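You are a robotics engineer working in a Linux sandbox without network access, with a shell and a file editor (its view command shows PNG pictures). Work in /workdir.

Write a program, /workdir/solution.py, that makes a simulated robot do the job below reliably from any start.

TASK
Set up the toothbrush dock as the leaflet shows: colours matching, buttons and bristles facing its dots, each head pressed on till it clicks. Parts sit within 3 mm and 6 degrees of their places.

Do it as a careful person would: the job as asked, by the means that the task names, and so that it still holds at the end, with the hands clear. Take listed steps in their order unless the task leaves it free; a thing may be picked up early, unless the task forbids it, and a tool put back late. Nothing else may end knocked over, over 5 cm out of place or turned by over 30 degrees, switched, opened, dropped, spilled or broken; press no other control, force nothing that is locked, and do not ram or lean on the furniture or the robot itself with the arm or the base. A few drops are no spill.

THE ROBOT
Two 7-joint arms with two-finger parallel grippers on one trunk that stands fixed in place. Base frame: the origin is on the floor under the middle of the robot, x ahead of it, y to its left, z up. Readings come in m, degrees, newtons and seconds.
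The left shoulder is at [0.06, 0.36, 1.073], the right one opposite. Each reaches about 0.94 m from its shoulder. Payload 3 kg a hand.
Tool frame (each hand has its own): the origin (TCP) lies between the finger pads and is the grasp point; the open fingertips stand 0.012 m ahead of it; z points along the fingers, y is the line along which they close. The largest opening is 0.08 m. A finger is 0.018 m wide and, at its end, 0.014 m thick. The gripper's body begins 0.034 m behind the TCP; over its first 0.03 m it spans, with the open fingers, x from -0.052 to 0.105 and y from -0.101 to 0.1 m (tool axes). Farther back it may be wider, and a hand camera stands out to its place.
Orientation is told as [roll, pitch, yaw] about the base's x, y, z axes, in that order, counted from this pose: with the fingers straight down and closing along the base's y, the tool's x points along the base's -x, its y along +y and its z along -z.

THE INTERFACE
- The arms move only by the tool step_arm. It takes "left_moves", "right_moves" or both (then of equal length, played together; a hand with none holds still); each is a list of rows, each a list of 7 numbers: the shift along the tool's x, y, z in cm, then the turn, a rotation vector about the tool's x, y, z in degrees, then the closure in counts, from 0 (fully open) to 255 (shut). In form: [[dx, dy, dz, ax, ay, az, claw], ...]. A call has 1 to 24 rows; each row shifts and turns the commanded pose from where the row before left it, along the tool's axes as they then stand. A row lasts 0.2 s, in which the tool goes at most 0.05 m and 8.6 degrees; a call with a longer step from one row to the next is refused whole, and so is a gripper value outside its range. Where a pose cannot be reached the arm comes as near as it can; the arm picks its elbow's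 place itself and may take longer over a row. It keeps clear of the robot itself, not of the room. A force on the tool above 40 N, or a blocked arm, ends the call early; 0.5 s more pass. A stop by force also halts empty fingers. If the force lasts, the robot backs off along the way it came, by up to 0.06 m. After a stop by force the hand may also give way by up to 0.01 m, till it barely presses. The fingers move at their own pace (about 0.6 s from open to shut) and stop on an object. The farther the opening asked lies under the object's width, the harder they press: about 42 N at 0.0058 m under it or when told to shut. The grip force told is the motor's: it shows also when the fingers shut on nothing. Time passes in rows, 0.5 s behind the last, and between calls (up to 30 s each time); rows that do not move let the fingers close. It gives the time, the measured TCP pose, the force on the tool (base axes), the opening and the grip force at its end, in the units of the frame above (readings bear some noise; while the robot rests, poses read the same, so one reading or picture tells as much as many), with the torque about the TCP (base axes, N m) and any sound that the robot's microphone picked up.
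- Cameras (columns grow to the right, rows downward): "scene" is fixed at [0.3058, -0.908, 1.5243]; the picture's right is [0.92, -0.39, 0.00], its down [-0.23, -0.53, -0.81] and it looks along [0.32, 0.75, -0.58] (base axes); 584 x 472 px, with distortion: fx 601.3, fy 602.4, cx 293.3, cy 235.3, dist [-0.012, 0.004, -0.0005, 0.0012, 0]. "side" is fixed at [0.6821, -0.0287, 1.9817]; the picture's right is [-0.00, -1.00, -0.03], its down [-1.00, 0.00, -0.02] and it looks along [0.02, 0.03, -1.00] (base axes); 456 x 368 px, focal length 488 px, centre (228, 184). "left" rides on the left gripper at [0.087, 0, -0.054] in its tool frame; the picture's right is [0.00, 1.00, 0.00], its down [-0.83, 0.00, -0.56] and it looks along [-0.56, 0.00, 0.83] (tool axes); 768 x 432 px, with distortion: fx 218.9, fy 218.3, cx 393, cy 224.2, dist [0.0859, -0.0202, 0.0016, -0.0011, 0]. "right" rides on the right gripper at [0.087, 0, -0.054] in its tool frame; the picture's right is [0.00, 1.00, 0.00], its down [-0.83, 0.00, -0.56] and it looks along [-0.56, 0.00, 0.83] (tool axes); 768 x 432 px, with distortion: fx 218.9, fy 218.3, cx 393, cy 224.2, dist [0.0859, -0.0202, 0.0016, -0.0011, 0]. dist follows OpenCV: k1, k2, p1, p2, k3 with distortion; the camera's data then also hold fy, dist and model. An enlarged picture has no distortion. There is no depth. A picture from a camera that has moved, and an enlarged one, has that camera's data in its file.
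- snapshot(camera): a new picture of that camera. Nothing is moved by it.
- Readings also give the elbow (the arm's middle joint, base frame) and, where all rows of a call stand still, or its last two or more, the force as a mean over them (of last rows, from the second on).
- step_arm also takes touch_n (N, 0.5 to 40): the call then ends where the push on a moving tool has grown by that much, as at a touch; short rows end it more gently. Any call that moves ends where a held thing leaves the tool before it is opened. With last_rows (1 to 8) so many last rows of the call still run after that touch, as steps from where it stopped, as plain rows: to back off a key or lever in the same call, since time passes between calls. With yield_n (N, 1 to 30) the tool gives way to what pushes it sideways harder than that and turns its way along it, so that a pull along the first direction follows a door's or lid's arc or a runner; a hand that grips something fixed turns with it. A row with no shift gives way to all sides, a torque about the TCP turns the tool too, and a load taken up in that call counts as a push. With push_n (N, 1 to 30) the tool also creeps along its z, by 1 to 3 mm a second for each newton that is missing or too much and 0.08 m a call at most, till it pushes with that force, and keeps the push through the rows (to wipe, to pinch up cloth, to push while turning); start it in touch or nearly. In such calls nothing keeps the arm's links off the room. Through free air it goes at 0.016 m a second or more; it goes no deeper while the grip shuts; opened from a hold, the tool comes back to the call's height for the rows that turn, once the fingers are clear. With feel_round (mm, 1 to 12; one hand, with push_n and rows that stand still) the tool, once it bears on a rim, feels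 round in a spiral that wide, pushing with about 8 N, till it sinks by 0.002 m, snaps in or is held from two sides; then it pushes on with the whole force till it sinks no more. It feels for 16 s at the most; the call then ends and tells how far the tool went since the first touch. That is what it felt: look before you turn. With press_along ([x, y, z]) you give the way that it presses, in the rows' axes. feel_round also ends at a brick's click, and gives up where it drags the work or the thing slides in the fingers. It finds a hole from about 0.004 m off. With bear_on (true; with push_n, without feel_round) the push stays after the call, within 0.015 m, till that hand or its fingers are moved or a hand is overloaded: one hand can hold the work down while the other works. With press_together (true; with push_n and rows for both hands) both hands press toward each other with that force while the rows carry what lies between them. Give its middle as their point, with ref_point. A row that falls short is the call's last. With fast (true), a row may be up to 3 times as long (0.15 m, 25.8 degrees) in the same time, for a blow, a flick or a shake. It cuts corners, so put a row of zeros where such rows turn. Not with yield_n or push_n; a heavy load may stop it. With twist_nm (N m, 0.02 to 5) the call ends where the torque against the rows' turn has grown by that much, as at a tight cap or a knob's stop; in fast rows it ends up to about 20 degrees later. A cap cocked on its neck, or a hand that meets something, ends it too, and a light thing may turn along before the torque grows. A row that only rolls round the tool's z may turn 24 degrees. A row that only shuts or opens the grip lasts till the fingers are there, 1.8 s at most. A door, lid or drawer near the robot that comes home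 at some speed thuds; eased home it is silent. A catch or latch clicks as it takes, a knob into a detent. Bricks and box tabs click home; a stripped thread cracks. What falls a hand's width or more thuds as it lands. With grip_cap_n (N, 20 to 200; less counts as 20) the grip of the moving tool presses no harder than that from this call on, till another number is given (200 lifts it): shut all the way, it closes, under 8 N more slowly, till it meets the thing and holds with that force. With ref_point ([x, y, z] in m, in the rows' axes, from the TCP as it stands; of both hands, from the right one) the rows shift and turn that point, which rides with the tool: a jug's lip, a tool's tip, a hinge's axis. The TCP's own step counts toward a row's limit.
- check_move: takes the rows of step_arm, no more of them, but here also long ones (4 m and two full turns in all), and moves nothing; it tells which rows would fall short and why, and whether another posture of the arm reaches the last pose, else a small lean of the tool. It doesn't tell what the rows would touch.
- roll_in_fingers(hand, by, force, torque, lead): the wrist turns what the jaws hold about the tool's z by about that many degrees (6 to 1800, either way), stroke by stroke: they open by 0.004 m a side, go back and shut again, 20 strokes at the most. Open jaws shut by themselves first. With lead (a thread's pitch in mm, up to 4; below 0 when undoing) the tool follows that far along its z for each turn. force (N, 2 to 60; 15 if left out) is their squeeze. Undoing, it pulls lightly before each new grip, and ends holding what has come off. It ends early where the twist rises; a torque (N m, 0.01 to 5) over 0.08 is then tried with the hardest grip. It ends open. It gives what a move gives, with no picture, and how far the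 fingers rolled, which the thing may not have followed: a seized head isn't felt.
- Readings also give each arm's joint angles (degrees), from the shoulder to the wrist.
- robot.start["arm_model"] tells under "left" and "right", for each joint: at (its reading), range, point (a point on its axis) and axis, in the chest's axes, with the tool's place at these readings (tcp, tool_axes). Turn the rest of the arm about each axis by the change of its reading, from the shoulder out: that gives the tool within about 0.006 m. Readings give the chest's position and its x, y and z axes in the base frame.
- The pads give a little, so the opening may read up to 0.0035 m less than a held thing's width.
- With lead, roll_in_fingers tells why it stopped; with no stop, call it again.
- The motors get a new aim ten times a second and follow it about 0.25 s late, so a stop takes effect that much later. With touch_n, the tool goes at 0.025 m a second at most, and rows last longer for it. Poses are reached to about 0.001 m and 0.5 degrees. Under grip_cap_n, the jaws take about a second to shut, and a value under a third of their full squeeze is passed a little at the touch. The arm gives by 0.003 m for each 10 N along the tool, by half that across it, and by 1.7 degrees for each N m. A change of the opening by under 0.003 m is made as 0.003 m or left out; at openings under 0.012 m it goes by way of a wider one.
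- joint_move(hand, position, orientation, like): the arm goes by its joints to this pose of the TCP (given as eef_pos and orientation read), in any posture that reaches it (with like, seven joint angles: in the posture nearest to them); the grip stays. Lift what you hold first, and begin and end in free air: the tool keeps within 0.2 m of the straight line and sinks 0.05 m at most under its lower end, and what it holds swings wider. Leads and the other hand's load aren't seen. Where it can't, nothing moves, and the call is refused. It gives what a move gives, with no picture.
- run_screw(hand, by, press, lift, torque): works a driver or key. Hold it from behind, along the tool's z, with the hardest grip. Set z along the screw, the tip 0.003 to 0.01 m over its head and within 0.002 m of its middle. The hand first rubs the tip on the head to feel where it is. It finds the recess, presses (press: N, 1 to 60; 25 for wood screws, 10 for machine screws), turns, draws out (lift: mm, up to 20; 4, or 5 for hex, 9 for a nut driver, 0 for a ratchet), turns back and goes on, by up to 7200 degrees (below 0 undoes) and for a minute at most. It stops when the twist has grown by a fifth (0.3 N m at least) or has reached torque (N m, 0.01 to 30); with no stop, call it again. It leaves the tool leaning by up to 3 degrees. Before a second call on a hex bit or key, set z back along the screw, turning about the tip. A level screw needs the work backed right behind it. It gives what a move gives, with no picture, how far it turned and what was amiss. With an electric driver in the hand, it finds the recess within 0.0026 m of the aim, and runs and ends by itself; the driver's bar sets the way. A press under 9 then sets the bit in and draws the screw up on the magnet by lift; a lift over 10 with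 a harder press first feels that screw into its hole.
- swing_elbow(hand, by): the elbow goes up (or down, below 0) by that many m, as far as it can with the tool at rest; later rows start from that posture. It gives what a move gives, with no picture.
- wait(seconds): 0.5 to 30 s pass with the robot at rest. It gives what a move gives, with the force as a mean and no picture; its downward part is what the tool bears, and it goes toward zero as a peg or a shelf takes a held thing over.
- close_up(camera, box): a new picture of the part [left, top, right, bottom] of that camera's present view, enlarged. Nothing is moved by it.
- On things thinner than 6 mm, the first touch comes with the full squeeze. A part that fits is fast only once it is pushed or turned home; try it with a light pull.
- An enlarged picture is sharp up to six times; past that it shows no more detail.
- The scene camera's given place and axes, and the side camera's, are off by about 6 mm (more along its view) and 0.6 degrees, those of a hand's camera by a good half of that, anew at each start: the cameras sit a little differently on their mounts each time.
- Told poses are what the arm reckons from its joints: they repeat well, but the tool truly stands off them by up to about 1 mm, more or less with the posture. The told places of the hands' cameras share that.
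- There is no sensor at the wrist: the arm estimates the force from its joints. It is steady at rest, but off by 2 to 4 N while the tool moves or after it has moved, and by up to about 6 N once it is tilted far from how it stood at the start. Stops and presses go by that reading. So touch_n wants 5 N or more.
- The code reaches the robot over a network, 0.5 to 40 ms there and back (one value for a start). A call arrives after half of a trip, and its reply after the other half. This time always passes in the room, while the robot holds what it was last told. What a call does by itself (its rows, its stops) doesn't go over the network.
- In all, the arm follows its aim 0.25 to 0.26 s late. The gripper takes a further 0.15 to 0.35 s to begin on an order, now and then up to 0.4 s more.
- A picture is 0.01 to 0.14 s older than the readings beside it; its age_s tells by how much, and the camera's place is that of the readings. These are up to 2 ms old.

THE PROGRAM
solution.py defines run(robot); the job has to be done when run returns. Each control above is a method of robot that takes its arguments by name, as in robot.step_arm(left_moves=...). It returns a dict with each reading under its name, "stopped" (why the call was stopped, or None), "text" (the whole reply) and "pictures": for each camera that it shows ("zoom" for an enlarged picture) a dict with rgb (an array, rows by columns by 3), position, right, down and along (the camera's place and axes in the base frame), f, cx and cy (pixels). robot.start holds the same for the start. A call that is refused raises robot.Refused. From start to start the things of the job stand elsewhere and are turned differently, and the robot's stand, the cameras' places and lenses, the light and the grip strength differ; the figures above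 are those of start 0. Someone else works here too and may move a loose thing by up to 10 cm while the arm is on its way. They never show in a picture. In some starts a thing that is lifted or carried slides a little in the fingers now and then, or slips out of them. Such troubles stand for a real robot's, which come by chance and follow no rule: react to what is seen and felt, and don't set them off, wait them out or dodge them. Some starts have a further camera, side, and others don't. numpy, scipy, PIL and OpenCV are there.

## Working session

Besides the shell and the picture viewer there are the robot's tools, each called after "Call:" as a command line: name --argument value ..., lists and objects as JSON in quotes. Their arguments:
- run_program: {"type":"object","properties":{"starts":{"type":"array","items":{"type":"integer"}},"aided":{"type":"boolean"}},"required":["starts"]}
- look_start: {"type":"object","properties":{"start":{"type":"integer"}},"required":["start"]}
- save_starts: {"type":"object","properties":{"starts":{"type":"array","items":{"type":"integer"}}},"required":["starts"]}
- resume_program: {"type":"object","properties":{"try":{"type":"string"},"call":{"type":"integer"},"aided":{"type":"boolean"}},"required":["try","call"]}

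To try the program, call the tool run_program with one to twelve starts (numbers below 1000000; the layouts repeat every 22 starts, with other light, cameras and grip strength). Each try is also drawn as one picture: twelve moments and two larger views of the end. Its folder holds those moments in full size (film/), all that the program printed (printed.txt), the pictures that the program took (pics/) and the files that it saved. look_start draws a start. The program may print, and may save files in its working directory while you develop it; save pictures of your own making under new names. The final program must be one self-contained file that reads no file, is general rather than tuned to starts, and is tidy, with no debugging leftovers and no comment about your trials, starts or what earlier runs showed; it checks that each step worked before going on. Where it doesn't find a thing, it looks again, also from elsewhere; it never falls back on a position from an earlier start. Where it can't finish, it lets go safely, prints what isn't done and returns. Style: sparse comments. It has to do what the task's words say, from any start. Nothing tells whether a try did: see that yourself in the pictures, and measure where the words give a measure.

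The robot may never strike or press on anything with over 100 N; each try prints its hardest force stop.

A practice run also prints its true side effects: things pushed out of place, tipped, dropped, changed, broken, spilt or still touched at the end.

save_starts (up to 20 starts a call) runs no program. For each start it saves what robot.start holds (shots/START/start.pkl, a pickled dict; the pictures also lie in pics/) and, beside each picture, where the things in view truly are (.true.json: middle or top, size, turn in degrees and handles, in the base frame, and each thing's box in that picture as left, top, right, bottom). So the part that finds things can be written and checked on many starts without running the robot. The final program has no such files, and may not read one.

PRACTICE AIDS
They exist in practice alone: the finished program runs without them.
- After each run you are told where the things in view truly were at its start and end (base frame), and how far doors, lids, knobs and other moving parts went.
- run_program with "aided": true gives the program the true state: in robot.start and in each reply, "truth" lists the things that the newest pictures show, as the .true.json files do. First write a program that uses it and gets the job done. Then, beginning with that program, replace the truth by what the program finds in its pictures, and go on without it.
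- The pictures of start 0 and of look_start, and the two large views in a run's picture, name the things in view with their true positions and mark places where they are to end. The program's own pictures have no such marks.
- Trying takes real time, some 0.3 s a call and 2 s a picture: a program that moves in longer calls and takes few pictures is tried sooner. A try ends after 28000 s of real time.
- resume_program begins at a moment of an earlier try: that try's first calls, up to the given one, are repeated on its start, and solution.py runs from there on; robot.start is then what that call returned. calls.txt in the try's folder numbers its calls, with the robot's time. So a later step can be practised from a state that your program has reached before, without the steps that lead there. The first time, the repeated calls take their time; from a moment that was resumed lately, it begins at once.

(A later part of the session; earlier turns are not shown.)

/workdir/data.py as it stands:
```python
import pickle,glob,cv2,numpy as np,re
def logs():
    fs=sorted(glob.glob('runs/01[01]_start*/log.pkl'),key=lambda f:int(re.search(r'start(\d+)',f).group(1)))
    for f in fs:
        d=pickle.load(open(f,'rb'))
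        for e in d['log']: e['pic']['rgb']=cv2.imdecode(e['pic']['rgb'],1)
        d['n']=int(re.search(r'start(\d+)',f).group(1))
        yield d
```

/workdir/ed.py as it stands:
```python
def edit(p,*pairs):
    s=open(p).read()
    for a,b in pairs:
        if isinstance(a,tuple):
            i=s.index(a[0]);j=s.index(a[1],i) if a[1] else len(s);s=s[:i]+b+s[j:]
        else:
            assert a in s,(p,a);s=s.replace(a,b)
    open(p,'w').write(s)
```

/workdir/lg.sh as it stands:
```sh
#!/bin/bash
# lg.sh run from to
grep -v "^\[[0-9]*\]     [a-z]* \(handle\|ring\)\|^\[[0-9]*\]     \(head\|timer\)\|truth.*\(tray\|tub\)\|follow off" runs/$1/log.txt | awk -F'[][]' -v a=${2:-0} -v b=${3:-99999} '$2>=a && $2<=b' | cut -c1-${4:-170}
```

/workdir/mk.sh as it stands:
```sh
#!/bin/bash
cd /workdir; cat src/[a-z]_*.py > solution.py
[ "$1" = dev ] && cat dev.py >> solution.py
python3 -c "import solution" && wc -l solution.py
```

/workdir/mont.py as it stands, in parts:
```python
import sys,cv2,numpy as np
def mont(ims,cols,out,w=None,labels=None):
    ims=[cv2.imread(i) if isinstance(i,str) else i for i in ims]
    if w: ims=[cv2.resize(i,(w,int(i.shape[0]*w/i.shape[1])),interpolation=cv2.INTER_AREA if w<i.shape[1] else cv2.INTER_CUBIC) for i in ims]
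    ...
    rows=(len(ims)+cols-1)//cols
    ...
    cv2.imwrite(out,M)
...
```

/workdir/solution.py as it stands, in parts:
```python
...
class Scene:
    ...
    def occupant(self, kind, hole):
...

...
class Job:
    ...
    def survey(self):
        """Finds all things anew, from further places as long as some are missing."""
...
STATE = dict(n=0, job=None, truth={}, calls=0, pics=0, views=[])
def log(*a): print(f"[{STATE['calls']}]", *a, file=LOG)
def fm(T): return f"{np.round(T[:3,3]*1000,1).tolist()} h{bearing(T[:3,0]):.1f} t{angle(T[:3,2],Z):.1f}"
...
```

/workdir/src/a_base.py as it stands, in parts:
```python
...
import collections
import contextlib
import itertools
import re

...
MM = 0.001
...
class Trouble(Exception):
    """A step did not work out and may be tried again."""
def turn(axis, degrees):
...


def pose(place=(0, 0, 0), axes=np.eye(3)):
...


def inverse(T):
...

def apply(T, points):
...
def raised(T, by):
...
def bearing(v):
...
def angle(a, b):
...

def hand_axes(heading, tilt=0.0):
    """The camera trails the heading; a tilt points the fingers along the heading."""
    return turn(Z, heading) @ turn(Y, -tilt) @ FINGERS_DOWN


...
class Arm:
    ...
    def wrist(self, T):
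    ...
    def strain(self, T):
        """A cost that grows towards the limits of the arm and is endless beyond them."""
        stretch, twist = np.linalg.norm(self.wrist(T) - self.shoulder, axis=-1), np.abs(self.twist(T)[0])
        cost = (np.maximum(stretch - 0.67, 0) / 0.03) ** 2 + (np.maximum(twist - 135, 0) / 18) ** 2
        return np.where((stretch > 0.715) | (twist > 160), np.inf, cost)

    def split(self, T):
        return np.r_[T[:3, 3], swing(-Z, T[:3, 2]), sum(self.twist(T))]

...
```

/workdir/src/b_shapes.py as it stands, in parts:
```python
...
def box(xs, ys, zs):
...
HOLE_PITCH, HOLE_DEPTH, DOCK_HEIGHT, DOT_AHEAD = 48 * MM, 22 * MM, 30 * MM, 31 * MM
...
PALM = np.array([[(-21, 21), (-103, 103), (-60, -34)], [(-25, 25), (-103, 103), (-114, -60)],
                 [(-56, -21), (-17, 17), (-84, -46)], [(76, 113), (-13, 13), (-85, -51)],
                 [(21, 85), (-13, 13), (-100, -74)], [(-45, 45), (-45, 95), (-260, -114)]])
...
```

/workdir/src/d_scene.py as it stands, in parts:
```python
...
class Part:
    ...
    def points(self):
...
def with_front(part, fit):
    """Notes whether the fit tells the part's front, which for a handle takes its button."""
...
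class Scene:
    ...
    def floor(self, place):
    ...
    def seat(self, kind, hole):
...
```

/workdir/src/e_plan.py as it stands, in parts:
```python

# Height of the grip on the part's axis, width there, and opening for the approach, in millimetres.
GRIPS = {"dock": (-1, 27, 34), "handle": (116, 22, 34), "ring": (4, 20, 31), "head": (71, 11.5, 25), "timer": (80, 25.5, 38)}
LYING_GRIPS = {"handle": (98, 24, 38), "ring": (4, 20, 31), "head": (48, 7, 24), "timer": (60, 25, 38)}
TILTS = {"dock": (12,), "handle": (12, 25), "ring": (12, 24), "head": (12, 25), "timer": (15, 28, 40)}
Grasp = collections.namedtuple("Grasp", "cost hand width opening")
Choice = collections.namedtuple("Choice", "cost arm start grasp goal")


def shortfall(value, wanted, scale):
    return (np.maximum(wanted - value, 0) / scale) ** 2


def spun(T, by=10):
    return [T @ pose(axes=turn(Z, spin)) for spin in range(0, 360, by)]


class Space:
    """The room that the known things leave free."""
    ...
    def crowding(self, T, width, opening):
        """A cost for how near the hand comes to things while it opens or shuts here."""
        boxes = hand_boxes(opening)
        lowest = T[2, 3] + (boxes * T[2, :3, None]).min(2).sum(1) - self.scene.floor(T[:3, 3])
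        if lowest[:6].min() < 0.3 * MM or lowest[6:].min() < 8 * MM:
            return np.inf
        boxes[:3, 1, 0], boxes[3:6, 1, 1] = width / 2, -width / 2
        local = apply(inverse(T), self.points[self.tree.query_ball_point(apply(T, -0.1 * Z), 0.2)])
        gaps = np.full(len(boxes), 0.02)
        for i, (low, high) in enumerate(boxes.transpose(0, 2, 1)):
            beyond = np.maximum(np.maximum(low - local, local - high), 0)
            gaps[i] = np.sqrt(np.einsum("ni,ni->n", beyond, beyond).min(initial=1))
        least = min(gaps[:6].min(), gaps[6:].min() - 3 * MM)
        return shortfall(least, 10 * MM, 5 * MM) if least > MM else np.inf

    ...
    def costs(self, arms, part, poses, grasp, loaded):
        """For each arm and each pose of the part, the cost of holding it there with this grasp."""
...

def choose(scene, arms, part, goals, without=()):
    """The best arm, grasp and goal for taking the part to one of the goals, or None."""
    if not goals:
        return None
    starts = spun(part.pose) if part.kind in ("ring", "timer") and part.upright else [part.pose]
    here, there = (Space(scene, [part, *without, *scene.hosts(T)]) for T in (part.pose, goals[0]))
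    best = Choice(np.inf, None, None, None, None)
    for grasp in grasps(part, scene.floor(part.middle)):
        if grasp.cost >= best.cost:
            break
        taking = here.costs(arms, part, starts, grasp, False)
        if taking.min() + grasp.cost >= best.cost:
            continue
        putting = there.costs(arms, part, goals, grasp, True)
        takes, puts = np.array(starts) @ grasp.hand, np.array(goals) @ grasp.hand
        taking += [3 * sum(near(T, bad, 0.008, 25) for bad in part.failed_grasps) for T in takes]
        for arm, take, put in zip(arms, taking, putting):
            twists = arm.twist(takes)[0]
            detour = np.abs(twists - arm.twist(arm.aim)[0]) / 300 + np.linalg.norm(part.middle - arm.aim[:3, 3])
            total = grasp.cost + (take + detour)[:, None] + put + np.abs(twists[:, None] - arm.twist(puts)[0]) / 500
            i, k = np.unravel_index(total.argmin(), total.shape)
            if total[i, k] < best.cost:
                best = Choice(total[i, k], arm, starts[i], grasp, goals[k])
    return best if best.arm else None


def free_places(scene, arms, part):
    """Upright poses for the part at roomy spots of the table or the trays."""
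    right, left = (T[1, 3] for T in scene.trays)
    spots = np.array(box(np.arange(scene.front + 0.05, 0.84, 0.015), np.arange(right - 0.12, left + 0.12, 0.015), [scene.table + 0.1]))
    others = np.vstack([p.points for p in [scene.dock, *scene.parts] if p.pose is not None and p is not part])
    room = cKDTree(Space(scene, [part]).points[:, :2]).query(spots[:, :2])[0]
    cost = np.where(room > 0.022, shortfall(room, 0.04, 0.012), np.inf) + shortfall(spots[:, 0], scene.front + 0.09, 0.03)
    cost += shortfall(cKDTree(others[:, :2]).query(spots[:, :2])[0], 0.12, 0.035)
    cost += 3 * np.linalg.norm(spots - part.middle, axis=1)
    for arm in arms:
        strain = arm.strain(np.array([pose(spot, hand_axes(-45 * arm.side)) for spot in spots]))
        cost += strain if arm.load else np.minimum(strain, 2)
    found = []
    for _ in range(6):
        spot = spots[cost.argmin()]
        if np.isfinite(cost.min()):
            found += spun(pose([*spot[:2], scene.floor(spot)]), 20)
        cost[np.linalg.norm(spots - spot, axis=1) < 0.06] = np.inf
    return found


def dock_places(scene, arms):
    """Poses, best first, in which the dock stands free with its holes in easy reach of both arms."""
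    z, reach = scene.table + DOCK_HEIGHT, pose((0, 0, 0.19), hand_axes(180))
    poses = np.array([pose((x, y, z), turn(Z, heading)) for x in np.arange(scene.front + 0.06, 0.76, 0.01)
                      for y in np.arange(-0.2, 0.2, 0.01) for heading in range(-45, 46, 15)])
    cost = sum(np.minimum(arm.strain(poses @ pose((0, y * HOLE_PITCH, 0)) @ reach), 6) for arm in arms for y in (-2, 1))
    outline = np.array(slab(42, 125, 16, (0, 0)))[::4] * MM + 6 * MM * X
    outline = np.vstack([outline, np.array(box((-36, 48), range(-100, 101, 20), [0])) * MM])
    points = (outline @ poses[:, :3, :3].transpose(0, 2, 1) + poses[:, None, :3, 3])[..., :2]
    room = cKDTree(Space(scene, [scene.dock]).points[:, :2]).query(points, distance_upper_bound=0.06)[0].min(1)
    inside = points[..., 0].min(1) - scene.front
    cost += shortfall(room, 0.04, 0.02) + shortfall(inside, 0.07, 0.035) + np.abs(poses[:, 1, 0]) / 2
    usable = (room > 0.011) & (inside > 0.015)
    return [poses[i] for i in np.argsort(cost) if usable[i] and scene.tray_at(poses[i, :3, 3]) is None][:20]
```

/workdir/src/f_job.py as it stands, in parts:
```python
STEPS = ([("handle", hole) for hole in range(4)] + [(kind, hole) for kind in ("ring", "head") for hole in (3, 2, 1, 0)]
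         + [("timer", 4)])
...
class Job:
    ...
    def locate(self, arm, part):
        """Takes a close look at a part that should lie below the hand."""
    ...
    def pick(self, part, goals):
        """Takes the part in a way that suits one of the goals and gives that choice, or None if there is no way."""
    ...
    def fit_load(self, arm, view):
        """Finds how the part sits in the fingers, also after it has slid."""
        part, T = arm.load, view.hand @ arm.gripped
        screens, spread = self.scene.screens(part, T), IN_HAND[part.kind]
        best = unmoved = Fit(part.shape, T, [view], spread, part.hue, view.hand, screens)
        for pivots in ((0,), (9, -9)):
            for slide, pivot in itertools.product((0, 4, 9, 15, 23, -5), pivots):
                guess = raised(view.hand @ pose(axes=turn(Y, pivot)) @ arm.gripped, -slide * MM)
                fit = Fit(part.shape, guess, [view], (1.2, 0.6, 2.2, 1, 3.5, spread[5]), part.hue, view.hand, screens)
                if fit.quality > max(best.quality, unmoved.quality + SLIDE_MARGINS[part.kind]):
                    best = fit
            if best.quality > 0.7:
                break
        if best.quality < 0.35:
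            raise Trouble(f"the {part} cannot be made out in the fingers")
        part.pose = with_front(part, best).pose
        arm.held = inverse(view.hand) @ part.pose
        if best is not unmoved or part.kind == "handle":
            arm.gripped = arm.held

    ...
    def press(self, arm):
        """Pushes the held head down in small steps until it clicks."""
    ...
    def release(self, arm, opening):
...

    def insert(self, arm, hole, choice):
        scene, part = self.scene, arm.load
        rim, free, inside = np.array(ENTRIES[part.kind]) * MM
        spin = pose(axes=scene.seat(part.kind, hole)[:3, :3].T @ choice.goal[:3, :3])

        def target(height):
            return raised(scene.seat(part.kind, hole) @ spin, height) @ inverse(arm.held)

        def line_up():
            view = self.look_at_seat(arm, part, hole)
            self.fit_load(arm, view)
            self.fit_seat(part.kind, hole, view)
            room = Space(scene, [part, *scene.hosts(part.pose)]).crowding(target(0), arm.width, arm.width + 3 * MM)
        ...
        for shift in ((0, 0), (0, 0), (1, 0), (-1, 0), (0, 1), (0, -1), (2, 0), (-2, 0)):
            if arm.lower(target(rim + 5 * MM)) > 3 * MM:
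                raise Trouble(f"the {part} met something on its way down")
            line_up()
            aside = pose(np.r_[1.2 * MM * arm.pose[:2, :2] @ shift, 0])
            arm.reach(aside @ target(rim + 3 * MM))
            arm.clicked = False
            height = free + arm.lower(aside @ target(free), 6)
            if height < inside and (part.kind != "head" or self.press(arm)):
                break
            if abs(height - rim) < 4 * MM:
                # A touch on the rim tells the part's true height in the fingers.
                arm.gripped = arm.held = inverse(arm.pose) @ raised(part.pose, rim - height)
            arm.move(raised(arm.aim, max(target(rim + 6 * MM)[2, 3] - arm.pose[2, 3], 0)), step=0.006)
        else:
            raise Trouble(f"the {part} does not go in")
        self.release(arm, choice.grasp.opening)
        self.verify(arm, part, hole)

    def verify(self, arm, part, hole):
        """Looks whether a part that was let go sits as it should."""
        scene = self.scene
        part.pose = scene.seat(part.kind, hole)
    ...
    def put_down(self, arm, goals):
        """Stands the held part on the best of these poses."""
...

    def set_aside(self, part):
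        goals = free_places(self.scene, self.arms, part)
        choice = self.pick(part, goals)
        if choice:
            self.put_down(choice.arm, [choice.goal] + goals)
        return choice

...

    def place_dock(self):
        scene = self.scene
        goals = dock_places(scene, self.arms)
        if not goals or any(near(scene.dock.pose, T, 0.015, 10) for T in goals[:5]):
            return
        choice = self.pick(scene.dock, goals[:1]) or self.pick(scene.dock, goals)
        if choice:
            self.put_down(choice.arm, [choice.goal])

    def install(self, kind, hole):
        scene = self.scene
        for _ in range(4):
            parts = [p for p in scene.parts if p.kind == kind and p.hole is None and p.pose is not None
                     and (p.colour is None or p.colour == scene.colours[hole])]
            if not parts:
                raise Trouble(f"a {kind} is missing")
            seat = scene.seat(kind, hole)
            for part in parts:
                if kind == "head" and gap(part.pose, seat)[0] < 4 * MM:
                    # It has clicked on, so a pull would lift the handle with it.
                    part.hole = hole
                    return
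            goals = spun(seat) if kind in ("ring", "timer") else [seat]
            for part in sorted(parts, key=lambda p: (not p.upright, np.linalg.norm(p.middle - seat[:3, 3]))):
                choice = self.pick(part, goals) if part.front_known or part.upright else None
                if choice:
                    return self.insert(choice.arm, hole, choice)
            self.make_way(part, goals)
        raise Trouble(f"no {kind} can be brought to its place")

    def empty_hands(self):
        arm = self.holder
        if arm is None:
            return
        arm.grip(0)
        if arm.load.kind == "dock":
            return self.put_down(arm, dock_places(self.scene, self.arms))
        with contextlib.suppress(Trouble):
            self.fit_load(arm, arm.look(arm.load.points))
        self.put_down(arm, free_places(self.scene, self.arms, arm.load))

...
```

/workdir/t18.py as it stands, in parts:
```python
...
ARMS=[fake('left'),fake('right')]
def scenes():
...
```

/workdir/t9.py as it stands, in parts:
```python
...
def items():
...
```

```bash
cd /workdir && ./lg.sh 019_start16 112 132 150; ./lg.sh 015_start7 58 100 150 | grep -v "elbow\|SURVEY"
```

```text
[113]   grip 34 -> 34.1
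[114]   locate pink handle 0.77/1.00 0.74/0.00 [671.5, 232.1, 746.5] h127.5 t0.2 moved [ 0.   0.4 -0. ] 0.3 True
[114]   choose pink handle left cost 3.1 open 34 tilt 0 in-part -120 take h8 put h-120  0.4s
[116]   lower [-0.2 -0.2  0.1] 0.2 F [-0.5  0.6  0.9]
[117]   lower [ 0.3  0.1 -0.5] 0.2 F [-0.7  1.2  2.4]
[118]   grip 0 -> 22.2
[121]       truth pink toothbrush handle [0.664, -0.049, 0.857] h 4.0 tilt 0 foot 0.783
[121]   in hand pink handle 0.55/0.95 0.88/0.99 w 10.9 change [ 1.   0.4 15.3] [-0.4  0.1 -3.9]
[121]   seat 0.99/0.00 moved [ 0.1  0.4 -0. ] foot off [ 1.4  0.3 36.2] 0.3
[123]   lower [ 0.2  1.2 -0.4] 0.2 F [-1.2  2.4 -0.7]
[124]       truth pink toothbrush handle [0.662, -0.048, 0.847] h 0.0 tilt 0 foot 0.773
[124]   in hand pink handle 0.90/0.99 0.90/0.99 w 10.9 change [ 0.3  0.  -0.2] [ 0.  -0.1  0.2]
[124]   seat 1.00/0.00 moved [ 0.3 -0.2 -0. ] foot off [ 0.1  1.7 26.2] 0.2
[126]   lower [ 0.1 -0.8  1.3] 0.4 F [1.6 2.5 3.3]
[127]   grip 34 -> 33.9
[129]       truth pink toothbrush handle [0.663, -0.049, 0.822] h 0.0 tilt 0 foot 0.748
[129]   seat 0.81/0.00 moved [-0.2  0.  -0. ] foot off  
[129]   VERIFY pink handle 0.86/1.00 0.71/0.00 0.55/0.93 [0.  0.1 0. ] yaw 0.0 tilt 0.0 1
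[129] INSTALL handle 2 clock None
[129]   choose green handle left cost 1.7 open 34 tilt 12 in-part 140 take h-42 put h140  0.2s
[131]   grip 34 -> 33.9
[132]   locate green handle 0.93/0.99 0.79/0.00 [754.6, 215.5, 746.4] h178.7 t0.1 moved [-0.3 -0.2 -0. ] 0.2 True
[132]   choose green handle left cost 1.4 open 34 tilt 12 in-part 140 take h-41 put h140  0.1s
[58]   grip 34 -> 34.2
[59]   locate blue handle 0.90/0.89 0.96/0.00 [743.8, 297.8, 746.3] h-156.8 t0.2 moved [ 0.2 -0.4  0.3] 0.3 True
[59]   choose blue handle left cost 1.9 open 34 tilt 0 in-part -180 take h23 put h-180  0.2s
[61]   lower [ 0.4  0.6 -0.3] 0.4 F [ 1.8 -0.7  1.5]
[62]   lower [-0.3 -0.4  0.5] 0.3 F [ 1.7  0.1 -0.6]
[63]   grip 0 -> 22.2
[65]    REPLY step_arm {} stopped in row 4 (left hand): the held thing left the tool | 
[65] TROUBLE the left hand was stopped on its way
[67]       truth blue toothbrush handle [0.649, 0.399, 0.989] h -165.0 tilt 8 foot 0.914
[67]       truth pink toothbrush handle [0.655, 0.185, 0.82] h 137.0 tilt 0 foot 0.746
[67]       truth green toothbrush handle [0.739, 0.18, 0.82] h -173.0 tilt 0 foot 0.746
[67]       truth orange toothbrush handle [0.661, 0.295, 0.82] h -134.0 tilt 0 foot 0.746
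[67]       truth sand timer [0.827, 0.23, 0.791] h 177.0 tilt 0 foot 0.746
[69]       truth blue toothbrush handle [0.647, 0.2, 0.988] h -165.0 tilt 8 foot 0.913
[72]       truth blue toothbrush handle [0.609, -0.001, 0.991] h -165.0 tilt 8 foot 0.916
[75]       truth blue toothbrush handle [0.492, 0.4, 0.998] h -165.0 tilt 7 foot 0.923
[77]       truth blue toothbrush handle [0.492, 0.399, 0.998] h -165.0 tilt 7 foot 0.923
[84]       truth blue toothbrush handle [0.563, 0.235, 0.814] h 28.0 tilt 4 foot 0.74
[84]   in hand blue handle 0.29/0.90 0.96/0.93 w 4.0 change [ 0.1 -1.2 24.5] [  3.3  -1.4 -27.9]
[86]    REPLY step_arm {'touch_n': 5} stopped in row 2 (left hand): TOUCH | 
[86]   lower [0.4 0.7 1.8] 0.5 F [1.8 2.1 0.9]
[87]   grip 17 -> 16.4
[89]       truth blue toothbrush handle [0.561, 0.224, 0.814] h 4.0 tilt 0 foot 0.74
[89]   locate blue handle 0.91/0.94 0.96/0.00 [561.4, 224.1, 740.7] h5.2 t0.1 moved [-4.6 -4.7  0.2] 5.2 True
[89] INSTALL handle 0 clock None
[89]   choose blue handle left cost 1.7 open 34 tilt 0 in-part 160 take h165 put h160  0.1s
[91]   grip 34 -> 33.6
[92]   locate blue handle 0.92/0.94 1.00/0.00 [561.5, 223.9, 740.9] h5.1 t0.2 moved [ 0.1 -0.1  0.2] 0.2 True
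[92]   choose blue handle left cost 1.6 open 34 tilt 0 in-part 160 take h165 put h160  0.1s
[94]   lower [0.  0.7 0.5] 0.4 F [-2.1  1.1 -2. ]
[95]   lower [-0.5 -0.2 -0.3] 0.3 F [-0.5  0.6 -1.9]
[96]   grip 0 -> 22.0
[100]       truth blue toothbrush handle [0.626, -0.135, 0.863] h 0.0 tilt 1 foot 0.789
[100]   in hand blue handle 0.91/0.93 0.95/0.00 w 22.0 change [0.5 0.5 0.3] [ 0.6 -0.3  0.5]
[100]   seat 0.99/0.00 moved [-0.5 -0.6  0. ] foot off [ 0.7  1.6 41.5] 0.6
```

```bash
cd /workdir && cp -r src src_v2 && cat > t19.py <<'E'
from t18 import *
import off
G=off.__dict__
HS={'handle':[(112,22),(90,25),(60,26),(30,26)],'head':[(73,12),(54,7),(8,15.5)],'timer':[(80,25.5),(60,25),(30,25)]}
def grasps(part,floor,top=False):
    if part.upright: return old(part,floor)
    down=bearing(-part.pose[2,:3]);bottom=max(part.points[:,2].min(),floor);found=[]
    for (h,w),(flip,sign),tilt in itertools.product(HS[part.kind],((0,1),(180,-1)),(45,52,60,70,80,90,105,120)):
        hand=part.pose@pose(h*MM*Z,hand_axes(down+flip,sign*tilt))
        lift=max(bottom+1.5*MM-apply(hand,np.array([(9,0,12),(-9,0,12)])*MM)[:,2].min(),0)
        g=Grasp(100*lift,inverse(part.pose)@raised(hand,lift),w*MM,(w+13)*MM);found+=[g,g._replace(cost=g.cost+1.5,opening=(w+6)*MM)]
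    return sorted(found,key=lambda g:g.cost)
old=G['grasps'];G['grasps']=grasps
rng=np.random.default_rng(0);tot=collections.defaultdict(list)
for n,sc in scenes():
    for kind,hole in STEPS:
        p=[p for p in sc.parts if p.kind==kind and p.hole is None and p.colour in (None,sc.colours[min(hole,3)])][0]
        if (kind,hole) in (('handle',0),('handle',3),('head',3),('head',0),('timer',4)):
            space=Space(sc,[p]);tree=cKDTree(space.points[space.points[:,2]>sc.table+.007][:,:2]);res=[];src=p.pose[:2,3];seat=sc.seat(kind,hole)
            while len(res)<10:
                R=turn(Z,rng.uniform(0,360))@turn(Y,90)@turn(Z,rng.choice([90,180,270]) if kind=='head' else rng.uniform(0,360))
                xy=src+(seat[:2,3]-src)*rng.uniform()**2+rng.normal(size=2)*.05
                T=pose((*xy,0),R);pts=apply(T,p.shape.cloud);T=raised(T,sc.floor(T[:3,3])-pts[:,2].min())
                if pts[:,0].min()<sc.front or tree.query(pts[:,:2])[0].min()<.003: continue
                p.pose=T;c=choose(sc,ARMS,p,spun(seat))
                anyg=c or any(np.isfinite(space.costs(ARMS,p,[T],g,False)).any() for g in grasps(p,sc.floor(p.middle)))
                sp2=Space(sc,[q for q in sc.parts if q.hole is None])
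                alone=anyg or any(np.isfinite(sp2.costs(ARMS,p,[T],g,False)).any() for g in grasps(p,sc.floor(p.middle)))
                res.append(f"{c.cost:.0f}/{angle(c.grasp.hand[:3,2],-Z):.0f}" if c else 'take' if anyg else 'alone' if alone else '-');tot[kind].append((bool(c),bool(anyg),bool(alone)))
            print(n,kind,hole,*res,flush=True)
        p.pose=sc.seat(kind,hole);p.hole=hole
for k,v in tot.items(): print(k,np.mean(v,0))
E
time python3 t19.py 0 3 9
```

```text
0 handle 0 alone take take take take take 3/90 3/70 take 4/105
0 handle 3 4/80 6/80 5/105 take take 6/45 2/70 2/52 - 2/105
0 head 3 8/120 take 5/120 alone 2/90 alone 3/105 - 1/90 3/105
0 head 0 3/120 3/105 - - - 3/45 1/90 1/90 1/90 1/90
0 timer 4 2/80 6/90 - 2/80 take - take 6/90 take take
3 handle 0 1/90 1/90 - 1/90 3/90 take 1/90 3/70 1/90 take
3 handle 3 take 5/70 - 6/90 take take 2/105 1/52 take 7/105
3 head 3 alone - 1/90 4/60 alone 5/60 5/105 1/90 take 1/90
3 head 0 1/90 2/90 - - - 1/90 5/120 take 1/90 3/90
3 timer 4 take - 2/80 take - 1/80 2/90 1/80 take take
9 handle 0 6/52 alone alone alone take 1/105 4/90 3/90 1/90 6/80
9 handle 3 5/80 - 3/80 6/90 1/52 take - 2/52 1/52 6/80
9 head 3 take 3/105 alone - alone - 2/90 alone alone -
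9 head 0 2/90 3/70 4/90 1/90 1/90 - 5/120 1/90 1/90 1/90
9 timer 4 take take 1/70 take 8/90 9/90 - take take take
handle [0.58333333 0.85       0.91666667]
head [0.6        0.66666667 0.8       ]
timer [0.36666667 0.83333333 0.83333333]
real	1m15.117s
user	1m15.098s
sys	0m0.108s
```

```bash
cd /workdir && python3 - <<'E'
from ed import edit
edit('src/a_base.py',
('import contextlib\n','import contextlib\nimport copy\n'),
(('''        stretch, twist = np.linalg.norm''','''    def split'''),
'''        stretch = np.linalg.norm(self.wrist(T) - self.shoulder, axis=-1)
        tilt = np.degrees(np.arccos(np.clip(-T[..., 2, 2], -1, 1)))
        twist = np.abs(self.twist(T)[0]) + np.maximum(tilt - 25, 0)
        cost = excess(stretch, 0.67, 0.03) + excess(twist, 135, 18) + excess(tilt, 40, 15)
        return np.where((stretch > 0.715) | (twist > 160) | (tilt > 63), np.inf, cost)

'''),
('''def hand_axes(''','''def excess(value, limit, scale):
    return (np.maximum(value - limit, 0) / scale) ** 2


def shortfall(value, wanted, scale):
    return excess(wanted, value, scale)


def hand_axes('''))
edit('src/e_plan.py',
(('# Height of the grip','TILTS ='),'''# Height of the grip on the part's axis, width there, and opening for the approach, in millimetres.
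GRIPS = {"dock": (-1, 27, 34), "handle": (116, 22, 34), "ring": (4, 20, 31),
         "head": (71, 11.5, 25), "timer": (80, 25.5, 38)}
LYING_GRIPS = {"handle": [(98, 24, 38), (108, 23, 37), (70, 26, 40), (35, 26, 40)], "ring": [(4, 20, 31)],
               "head": [(48, 7, 24), (8, 15.5, 29)], "timer": [(60, 25, 38), (78, 25.5, 38), (35, 25, 38)]}
'''),
(('def shortfall','def spun'),'''def box_gaps(boxes, points):
    """The distance from each box to the nearest of the points."""
    beyond = (np.maximum(np.maximum(low - points, points - high), 0) for low, high in boxes.transpose(0, 2, 1))
    return np.sqrt([np.einsum("ni,ni->n", b, b).min(initial=1) for b in beyond])


'''),
(('''        local = apply(inverse(T), self.points[''','''        least = min(gaps'''),'''        gaps = box_gaps(boxes, apply(inverse(T), self.points[self.tree.query_ball_point(apply(T, -0.1 * Z), 0.2)]))
'''),
(('def grasps(','def choose('),'''def upright_ways(part):
    """Cost, pose in the part's frame, width and opening of each grasp on a standing part."""
    height, width, opening = np.array(GRIPS[part.kind]) * MM
    places = [(0, side * HOLE_PITCH / 2, height) for side in (1, -1)] if part.kind == "dock" else [height * Z]
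    headings = {"handle": range(0, 360, 10), "head": (0, 180), "dock": (0, 180)}.get(part.kind, [180])
    tilts = [0] + [sign * tilt for tilt in TILTS[part.kind] for sign in (1, -1)]
    asides = (0, 4, -4) if part.kind == "ring" else [0]
    for place, heading, tilt, aside in itertools.product(places, headings, tilts, asides):
        cost = 0.15 * abs(aside) + (tilt / (13 if part.kind in ("ring", "dock") else 22)) ** 2
        if part.kind in ("handle", "head"):
            # The camera should see the button or the bristles.
            cost += min(excess(abs(heading - 180), 35, 22), 2.5 if part.kind == "handle" else 1)
        yield cost, pose(place, hand_axes(heading, tilt)) @ pose(aside * MM * X), width, opening


def lying_ways(part):
    down = bearing(-part.pose[2, :3])
    for rank, (height, width, opening) in enumerate(np.array(LYING_GRIPS[part.kind]) * MM):
        for (flip, sign), tilt in itertools.product(((0, 1), (180, -1)), (45, 52, 60, 75, 90, 105, 120)):
            hand = pose(height * Z, hand_axes(down + flip, sign * tilt))
            if box_gaps(PALM * MM, apply(inverse(hand), part.shape.cloud)).min() > 3 * MM:
                yield 0.4 * rank, hand, width, opening


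def grasps(part, floor):
    """The ways to hold the part with the fingertips clear of what it rests on, cheapest first."""
    bottom, found = max(part.points[:, 2].min(), floor), []
    for cost, hand, width, opening in upright_ways(part) if part.upright else lying_ways(part):
        hand = part.pose @ hand
        lift = max(bottom + 1.5 * MM - apply(hand, np.array([(9, 0, 12), (-9, 0, 12)]) * MM)[:, 2].min(), 0)
        found.append(Grasp(cost + 100 * lift, inverse(part.pose) @ raised(hand, lift), width, opening))
    if part.kind != "dock":
        found += [grasp._replace(cost=grasp.cost + 1.5, opening=grasp.width + 5.5 * MM) for grasp in found]
    return sorted(found, key=lambda grasp: grasp.cost)


'''),
(('def free_places(','def dock_places('),'''def free_spots(scene, arms, part):
    """Roomy spots of the table or the trays, best first."""
    right, left = (T[1, 3] for T in scene.trays)
    xs, ys = np.arange(scene.front + 0.05, 0.84, 0.015), np.arange(right - 0.12, left + 0.12, 0.015)
    spots = np.array(box(xs, ys, [scene.table + 0.1]))
    others = np.vstack([p.points for p in [scene.dock, *scene.parts] if p.pose is not None and p is not part])
    room = cKDTree(Space(scene, [part]).points[:, :2]).query(spots[:, :2])[0]
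    cost = np.where(room > 0.022, shortfall(room, 0.04, 0.012), np.inf)
    cost += shortfall(cKDTree(others[:, :2]).query(spots[:, :2])[0], 0.12, 0.035)
    cost += shortfall(spots[:, 0], scene.front + 0.09, 0.03) + 3 * np.linalg.norm(spots - part.middle, axis=1)
    for arm in arms:
        strain = arm.strain(np.array([pose(spot, hand_axes(-45 * arm.side)) for spot in spots]))
        cost += strain if arm.load else np.minimum(strain, 2)
    while np.isfinite(cost.min()):
        spot = spots[cost.argmin()]
        yield np.array([*spot[:2], scene.floor(spot)])
        cost[np.linalg.norm(spots - spot, axis=1) < 0.06] = np.inf


def standing_places(scene, arms, part):
    return [T for spot in itertools.islice(free_spots(scene, arms, part), 6) for T in spun(pose(spot), 20)]


def lying_places(scene, arms, part, axes):
    """Poses in which the part would lie free, turned about the vertical from these axes."""
    around, found = cKDTree(Space(scene, [part]).points[:, :2]), []
    for spot, heading in itertools.product(itertools.islice(free_spots(scene, arms, part), 10), range(0, 360, 30)):
        T = pose(spot, turn(Z, heading) @ axes) @ pose(-part.shape.middle)
        points = apply(T, part.shape.cloud)
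        if around.query(points[:, :2])[0].min() > 0.01 and points[:, 0].min() > scene.front + 0.03:
            found.append(raised(T, spot[2] - points[:, 2].min()))
    return found


def handy_places(scene, arms, part, goals):
    """Places to lay a lying part from which it could be taken to one of the goals."""
    def handy(T):
        laid = copy.copy(part)
        laid.pose = T
        return choose(scene, arms, laid, goals, [part])

    return list(itertools.islice(filter(handy, lying_places(scene, arms, part, part.pose[:3, :3])), 12))


'''))
edit('src/f_job.py',
('        part.pose = with_front(part, best).pose\n','        part.pose = (with_front(part, best) if part.front_known else best).pose\n'),
('''    def insert(self, arm, hole, choice):
        scene, part = self.scene, arm.load
''','''    def insert(self, arm, hole, choice):
        """Seats the held part. A handle or head that had been lying is only stood there, to be taken anew."""
        scene, part = self.scene, arm.load
        loosely = part.kind in ("handle", "head") and choice.start[2, 2] < 0.9
'''),
('(part.kind != "head" or self.press(arm))','(part.kind != "head" or loosely or self.press(arm))'),
('''        self.release(arm, choice.grasp.opening)
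        self.verify(arm, part, hole)
''','''        self.release(arm, choice.grasp.opening)
        if loosely:
            self.locate(arm, part)
        else:
            self.verify(arm, part, hole)
'''),
(('    def set_aside(','    def place_dock('),'''    def shift(self, part, goals):
        """Brings the part to one of the goals, and tells whether there was a way."""
        choice = self.pick(part, goals)
        if choice:
            self.put_down(choice.arm, [choice.goal] + goals)
        return choice is not None

    def set_aside(self, part):
        return self.shift(part, standing_places(self.scene, self.arms, part))

    def make_way(self, part, goals):
        """Moves a part that cannot be taken to its goals to a better place, or else a neighbour of it."""
        scene = self.scene
        if not part.upright:
            if self.set_aside(part):
                return
            goals = handy_places(scene, self.arms, part, goals + standing_places(scene, self.arms, part))
            if self.shift(part, goals):
                return
        loose = [p for p in scene.parts if p is not part and p.hole is None and p.pose is not None]
        nearest = sorted(loose, key=lambda p: np.linalg.norm(p.middle - part.middle))[:4]
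        for group in itertools.chain(*(itertools.combinations(nearest, n) for n in (1, 2))):
            if choose(scene, self.arms, part, goals, group) and self.set_aside(group[0]):
                return
        if not any(self.set_aside(p) for p in [part, *nearest[:2]]):
            raise Trouble(f"there is no way to take the {part}")

'''),
(('''            goals = spun(seat) if kind''','''    def empty_hands'''),'''            for part in sorted(parts, key=lambda p: (not p.upright, np.linalg.norm(p.middle - seat[:3, 3]))):
                goals = [seat] if kind in ("handle", "head") and part.upright else spun(seat)
                choice = self.pick(part, goals)
                if choice:
                    self.insert(choice.arm, hole, choice)
                    break
            else:
                self.make_way(part, goals)
            if part.hole is not None:
                return
        raise Trouble(f"no {kind} can be brought to its place")

'''),
('''        for _ in range(4):
            parts = [p''','''        for _ in range(6):
            parts = [p'''),
('free_places(self.scene, self.arms, arm.load)','standing_places(self.scene, self.arms, arm.load)'))
E
cat > t18b.py <<'E'
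from t18 import *
rng=np.random.default_rng(0);tot=collections.defaultdict(list)
for n,sc in scenes():
    for kind,hole in STEPS:
        p=[p for p in sc.parts if p.kind==kind and p.hole is None and p.colour in (None,sc.colours[min(hole,3)])][0]
        if (kind,hole) in (('handle',0),('handle',3),('head',3),('head',0),('timer',4)):
            space=Space(sc,[p]);tree=cKDTree(space.points[space.points[:,2]>sc.table+.007][:,:2]);res=[];src=p.pose[:2,3];seat=sc.seat(kind,hole);t=time.time()
            while len(res)<6:
                R=turn(Z,rng.uniform(0,360))@turn(Y,90)@turn(Z,rng.choice([90,180,270]) if kind=='head' else rng.uniform(0,360))
                xy=src+(seat[:2,3]-src)*rng.uniform()**2+rng.normal(size=2)*.05
                T=pose((*xy,0),R);pts=apply(T,p.shape.cloud);T=raised(T,sc.floor(T[:3,3])-pts[:,2].min())
                if pts[:,0].min()<sc.front or tree.query(pts[:,:2])[0].min()<.003: continue
                p.pose=T;G=spun(seat);st=standing_places(sc,ARMS,p)
                if choose(sc,ARMS,p,G): r='seat'
                elif choose(sc,ARMS,p,st): r='stand'
                else:
                    H=handy_places(sc,ARMS,p,G+st);r=f'lay{len(H)}' if choose(sc,ARMS,p,H) else f'alone{len(H)}' if choose(sc,ARMS,p,H,[q for q in sc.parts if q.hole is None]) else f'-{len(H)}'
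                res.append(r);tot[kind].append(r[0]!='-')
            print(n,kind,hole,*res,round(time.time()-t),flush=True)
        p.pose=sc.seat(kind,hole);p.hole=hole
for k,v in tot.items(): print(k,np.mean(v,0))
E
(timeout 560 python3 t18b.py 0 > /tmp/o0 & timeout 560 python3 t18b.py 9 > /tmp/o9; wait); cat /tmp/o0 /tmp/o9
```

```text
0 handle 0 -12 lay12 alone12 lay12 -12 -10 61
0 handle 3 lay5 lay4 lay4 lay8 lay6 lay5 41
0 head 3 lay12 -12 alone12 -12 seat lay9 40
0 head 0 lay12 seat lay12 lay12 lay12 lay12 41
0 timer 4 lay5 lay6 lay7 seat lay7 lay6 34
handle 0.75
head 0.8333333333333334
timer 1.0
9 handle 0 lay12 -12 lay12 seat lay12 lay12 70
9 handle 3 -4 lay5 seat seat lay5 lay5 48
9 head 3 alone12 -12 lay6 seat lay6 seat 42
9 head 0 -12 seat seat seat seat seat 14
9 timer 4 -5 lay6 lay4 -4 lay3 lay4 78
handle 0.8333333333333334
head 0.8333333333333334
timer 0.6666666666666666
```

```bash
cd /workdir && ./mk.sh dev && sed -n '/def insert/,/def empty_hands/p' src/f_job.py && cat stage.py
```

```text
1638 solution.py
    def insert(self, arm, hole, choice):
        """Seats the held part. A handle or head that had been lying is only stood there, to be taken anew."""
        scene, part = self.scene, arm.load
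        loosely = part.kind in ("handle", "head") and choice.start[2, 2] < 0.9
        rim, free, inside = np.array(ENTRIES[part.kind]) * MM
        spin = pose(axes=scene.seat(part.kind, hole)[:3, :3].T @ choice.goal[:3, :3])

        def target(height):
            return raised(scene.seat(part.kind, hole) @ spin, height) @ inverse(arm.held)

        def line_up():
            view = self.look_at_seat(arm, part, hole)
            self.fit_load(arm, view)
            self.fit_seat(part.kind, hole, view)
            room = Space(scene, [part, *scene.hosts(part.pose)]).crowding(target(0), arm.width, arm.width + 3 * MM)
            if np.isinf(room + arm.strain(target(0))):
                raise Trouble(f"the {part} sits badly in the fingers")

        self.hover(arm, target(0))
        line_up()
        arm.reach(level_with(target(0), arm.pose))
        for shift in ((0, 0), (0, 0), (1, 0), (-1, 0), (0, 1), (0, -1), (2, 0), (-2, 0)):
            if arm.lower(target(rim + 5 * MM)) > 3 * MM:
                raise Trouble(f"the {part} met something on its way down")
            line_up()
            aside = pose(np.r_[1.2 * MM * arm.pose[:2, :2] @ shift, 0])
            arm.reach(aside @ target(rim + 3 * MM))
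            arm.clicked = False
            height = free + arm.lower(aside @ target(free), 6)
            if height < inside and (part.kind != "head" or loosely or self.press(arm)):
                break
            if abs(height - rim) < 4 * MM:
                # A touch on the rim tells the part's true height in the fingers.
                arm.gripped = arm.held = inverse(arm.pose) @ raised(part.pose, rim - height)
            arm.move(raised(arm.aim, max(target(rim + 6 * MM)[2, 3] - arm.pose[2, 3], 0)), step=0.006)
        else:
            raise Trouble(f"the {part} does not go in")
        self.release(arm, choice.grasp.opening)
        if loosely:
            self.locate(arm, part)
        else:
            self.verify(arm, part, hole)

    def verify(self, arm, part, hole):
        """Looks whether a part that was let go sits as it should."""
        scene = self.scene
        part.pose = scene.seat(part.kind, hole)
        for _ in range(2):
            view = self.look_at_seat(arm, part, hole)
            self.fit_seat(part.kind, hole, view)
            seat = scene.seat(part.kind, hole)
            seated, high = (scene.fit(part, raised(seat, up), [view], 0.7, 0.5) for up in (0, 8 * MM))
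            fit = high if high.quality > seated.quality + 0.08 else seated
            if fit.front_known:
                break
            self.hover(arm, seat @ pose(0.15 * Z, hand_axes(180)))
        part.pose, part.front_known = fit.pose, fit.front_known
        facing = part.kind != "handle" or (fit.front_known and angle(fit.pose[:3, 0], seat[:3, 0]) < 3.5)
        if fit.quality < 0.35 or gap(fit.pose, seat)[0] > 2.8 * MM or not facing:
            raise Trouble(f"the {part} does not sit right")
        part.hole, part.pose = hole, pose((*fit.pose[:2, 3], seat[2, 3]), seat[:3, :3])

    def put_down(self, arm, goals):
        """Stands the held part on the best of these poses."""
        part = arm.load
        if not goals:
            raise Trouble(f"there is no room for the {part}")
        grasp = Grasp(0, inverse(arm.held), arm.width, arm.width + 0.014)
        costs = Space(self.scene, [part]).costs([arm], part, goals, grasp, True)[0] + np.arange(len(goals)) / 30
        goal = goals[costs.argmin()]
        if np.isinf(costs.min()):
            level = pose(goal[:3, 3], hand_axes(arm.twist(goal)[1])) @ arm.held
            goal = raised(level, goal[2, 3] - apply(level, part.shape.cloud)[:, 2].min())
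        self.hover(arm, goal @ grasp.hand)
        if part.kind != "dock":
            with contextlib.suppress(Trouble):
                self.fit_load(arm, arm.look(part.points))
        target = goal @ inverse(arm.held)
        arm.reach(level_with(target, arm.pose))
        if arm.lower(raised(target, -0.001), 15 if part.kind == "dock" else 5) > 0.008:
            raise Trouble(f"something is in the way of the {part}")
        self.release(arm, grasp.opening if part.kind != "dock" else GRIPS["dock"][2] * MM)
        part.pose = goal
        self.locate(arm, part)

    def shift(self, part, goals):
        """Brings the part to one of the goals, and tells whether there was a way."""
        choice = self.pick(part, goals)
        if choice:
            self.put_down(choice.arm, [choice.goal] + goals)
        return choice is not None

    def set_aside(self, part):
        return self.shift(part, standing_places(self.scene, self.arms, part))

    def make_way(self, part, goals):
        """Moves a part that cannot be taken to its goals to a better place, or else a neighbour of it."""
        scene = self.scene
        if not part.upright:
            if self.set_aside(part):
                return
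            goals = handy_places(scene, self.arms, part, goals + standing_places(scene, self.arms, part))
            if self.shift(part, goals):
                return
        loose = [p for p in scene.parts if p is not part and p.hole is None and p.pose is not None]
        nearest = sorted(loose, key=lambda p: np.linalg.norm(p.middle - part.middle))[:4]
        for group in itertools.chain(*(itertools.combinations(nearest, n) for n in (1, 2))):
            if choose(scene, self.arms, part, goals, group) and self.set_aside(group[0]):
                return
        if not any(self.set_aside(p) for p in [part, *nearest[:2]]):
            raise Trouble(f"there is no way to take the {part}")

    def place_dock(self):
        scene = self.scene
        goals = dock_places(scene, self.arms)
        if not goals or any(near(scene.dock.pose, T, 0.015, 10) for T in goals[:5]):
            return
        choice = self.pick(scene.dock, goals[:1]) or self.pick(scene.dock, goals)
        if choice:
            self.put_down(choice.arm, [choice.goal])

    def install(self, kind, hole):
        scene = self.scene
        for _ in range(6):
            parts = [p for p in scene.parts if p.kind == kind and p.hole is None and p.pose is not None
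                     and (p.colour is None or p.colour == scene.colours[hole])]
            if not parts:
                raise Trouble(f"a {kind} is missing")
            seat = scene.seat(kind, hole)
            for part in parts:
                if kind == "head" and gap(part.pose, seat)[0] < 4 * MM:
                    # It has clicked on, so a pull would lift the handle with it.
                    part.hole = hole
                    return
            for part in sorted(parts, key=lambda p: (not p.upright, np.linalg.norm(p.middle - seat[:3, 3]))):
                goals = [seat] if kind in ("handle", "head") and part.upright else spun(seat)
                choice = self.pick(part, goals)
                if choice:
                    self.insert(choice.arm, hole, choice)
                    break
            else:
                self.make_way(part, goals)
            if part.hole is not None:
                return
        raise Trouble(f"no {kind} can be brought to its place")

    def empty_hands(self):

# ---- practice only: lay one part gently on its side, forget where, then do the job
def stage(job):
    sc = job.scene; rng = np.random.default_rng(int(abs(job.arms[0].lens['f']) * 1e3) + int(abs(sc.dock.pose[1, 3]) * 1e4))
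    kind = STAGE_KINDS[rng.integers(len(STAGE_KINDS))]
    keep = GRIPS[kind], TILTS[kind]
    for part in rng.permutation([p for p in sc.parts if p.kind == kind]):
        GRIPS[kind], TILTS[kind] = LYING_GRIPS[kind], (45, 55)
        space = Space(sc, [part]); tree = cKDTree(space.points[space.points[:, 2] > sc.table + 0.007][:, :2]); goals = []
        for _ in range(4000):
            R = turn(Z, rng.uniform(0, 360)) @ turn(Y, 90) @ turn(Z, rng.choice([0, 180]) if kind == 'head' else rng.uniform(0, 360))
            T = pose((rng.uniform(sc.front + .04, .85), rng.uniform(-.55, .45), 0), R); pts = apply(T, part.shape.cloud)
            T = raised(T, sc.floor(T[:3, 3]) - pts[:, 2].min())
            if pts[:, 0].min() > sc.front + .03 and tree.query(pts[:, :2])[0].min() > 0.008: goals.append(T)
            if len(goals) >= 60: break
        try: choice = job.pick(part, goals)
        finally: GRIPS[kind], TILTS[kind] = keep
        if choice:
            try: job.put_down(choice.arm, [choice.goal])
            except Trouble: pass
            log('STAGED', part, fm(part.pose), np.round(part.middle, 3)); print('staged', part, np.round(part.middle, 3))
            part.pose, part.not_at = None, []
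            return job.survey()
_pd = Job.place_dock
def place_dock(self):
    _pd(self)
    if not STATE.get('staged'):
        STATE['staged'] = True; stage(self)
Job.place_dock = place_dock
STAGE_KINDS = ['handle', 'head', 'handle', 'head', 'timer']
```

```bash
cd /workdir && cat > stage.py <<'E'

# ---- practice only: lay a part gently on its side, forget where, then go on with the job
def lay(job, part, rng):
    global upright_ways
    sc, keep = job.scene, upright_ways
    for roll in rng.permutation([90, 180, 270] if part.kind == 'head' else range(0, 360, 30)):
        R = turn(Y, 90) @ turn(Z, roll); down = bearing(-R[2]); h, w, o = np.array(LYING_GRIPS[part.kind][0]) * MM
        upright_ways = lambda p: [(0, pose(h * Z, hand_axes(down + f, s * t)), w, o) for f, s in ((0, 1), (180, -1)) for t in (45, 52, 60)]
        try: choice = job.pick(part, lying_places(sc, job.arms, part, R))
        finally: upright_ways = keep
        if choice: break
    else:
        return print('no way to lay', part)
    job.put_down(choice.arm, [choice.goal])
    space = Space(sc, [part]); tree = cKDTree(space.points[space.points[:, 2] > sc.table + 0.007][:, :2]); goals = []
    tray = sc.trays[0 if part.kind == 'head' else 1][:2, 3]
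    for _ in range(3000):
        T = pose((*(tray + rng.normal(size=2) * .08), 0), turn(Z, rng.uniform(0, 360)) @ part.pose[:3, :3]) @ pose(-part.shape.middle); pts = apply(T, part.shape.cloud)
        T = raised(T, sc.floor(pts.mean(0)) - pts[:, 2].min())
        if pts[:, 0].min() > sc.front + .03 and tree.query(pts[:, :2])[0].min() > 0.008: goals.append(T)
        if len(goals) >= 8: break
    if rng.uniform() < .7: job.shift(part, goals)
    log('STAGED', part, fm(part.pose), np.round(part.middle, 3)); print('laid', part, np.round(part.middle, 3))
    part.pose, part.not_at, part.front_known = None, [], part.kind != 'handle'
    job.survey()
_inst = Job.install
def install(self, kind, hole):
    sc = self.scene; rng = STATE.setdefault('rng', np.random.default_rng(int(self.arms[0].lens['f'] * 1e3)))
    todo = STATE.setdefault('todo', {('handle', int(rng.integers(4))), ('head', 3), ('timer', 4)})
    if (kind, hole) in todo:
        todo.remove((kind, hole))
        if kind == 'head':
            part = [p for p in sc.parts if p.kind == 'head'][rng.integers(4)]; c = self.pick(part, [sc.seat(kind, hole)])
            if c: self.insert(c.arm, hole, c._replace(start=pose(axes=turn(Y, 90)))); lay(self, part, rng)
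        else:
            _inst(self, kind, hole); lay(self, sc.occupant(kind, hole), rng)
    if not sc.occupant(kind, hole): _inst(self, kind, hole)
Job.install = install
E
cat stage.py >> solution.py; python3 -c "import solution"
```

```text
(no output)
```

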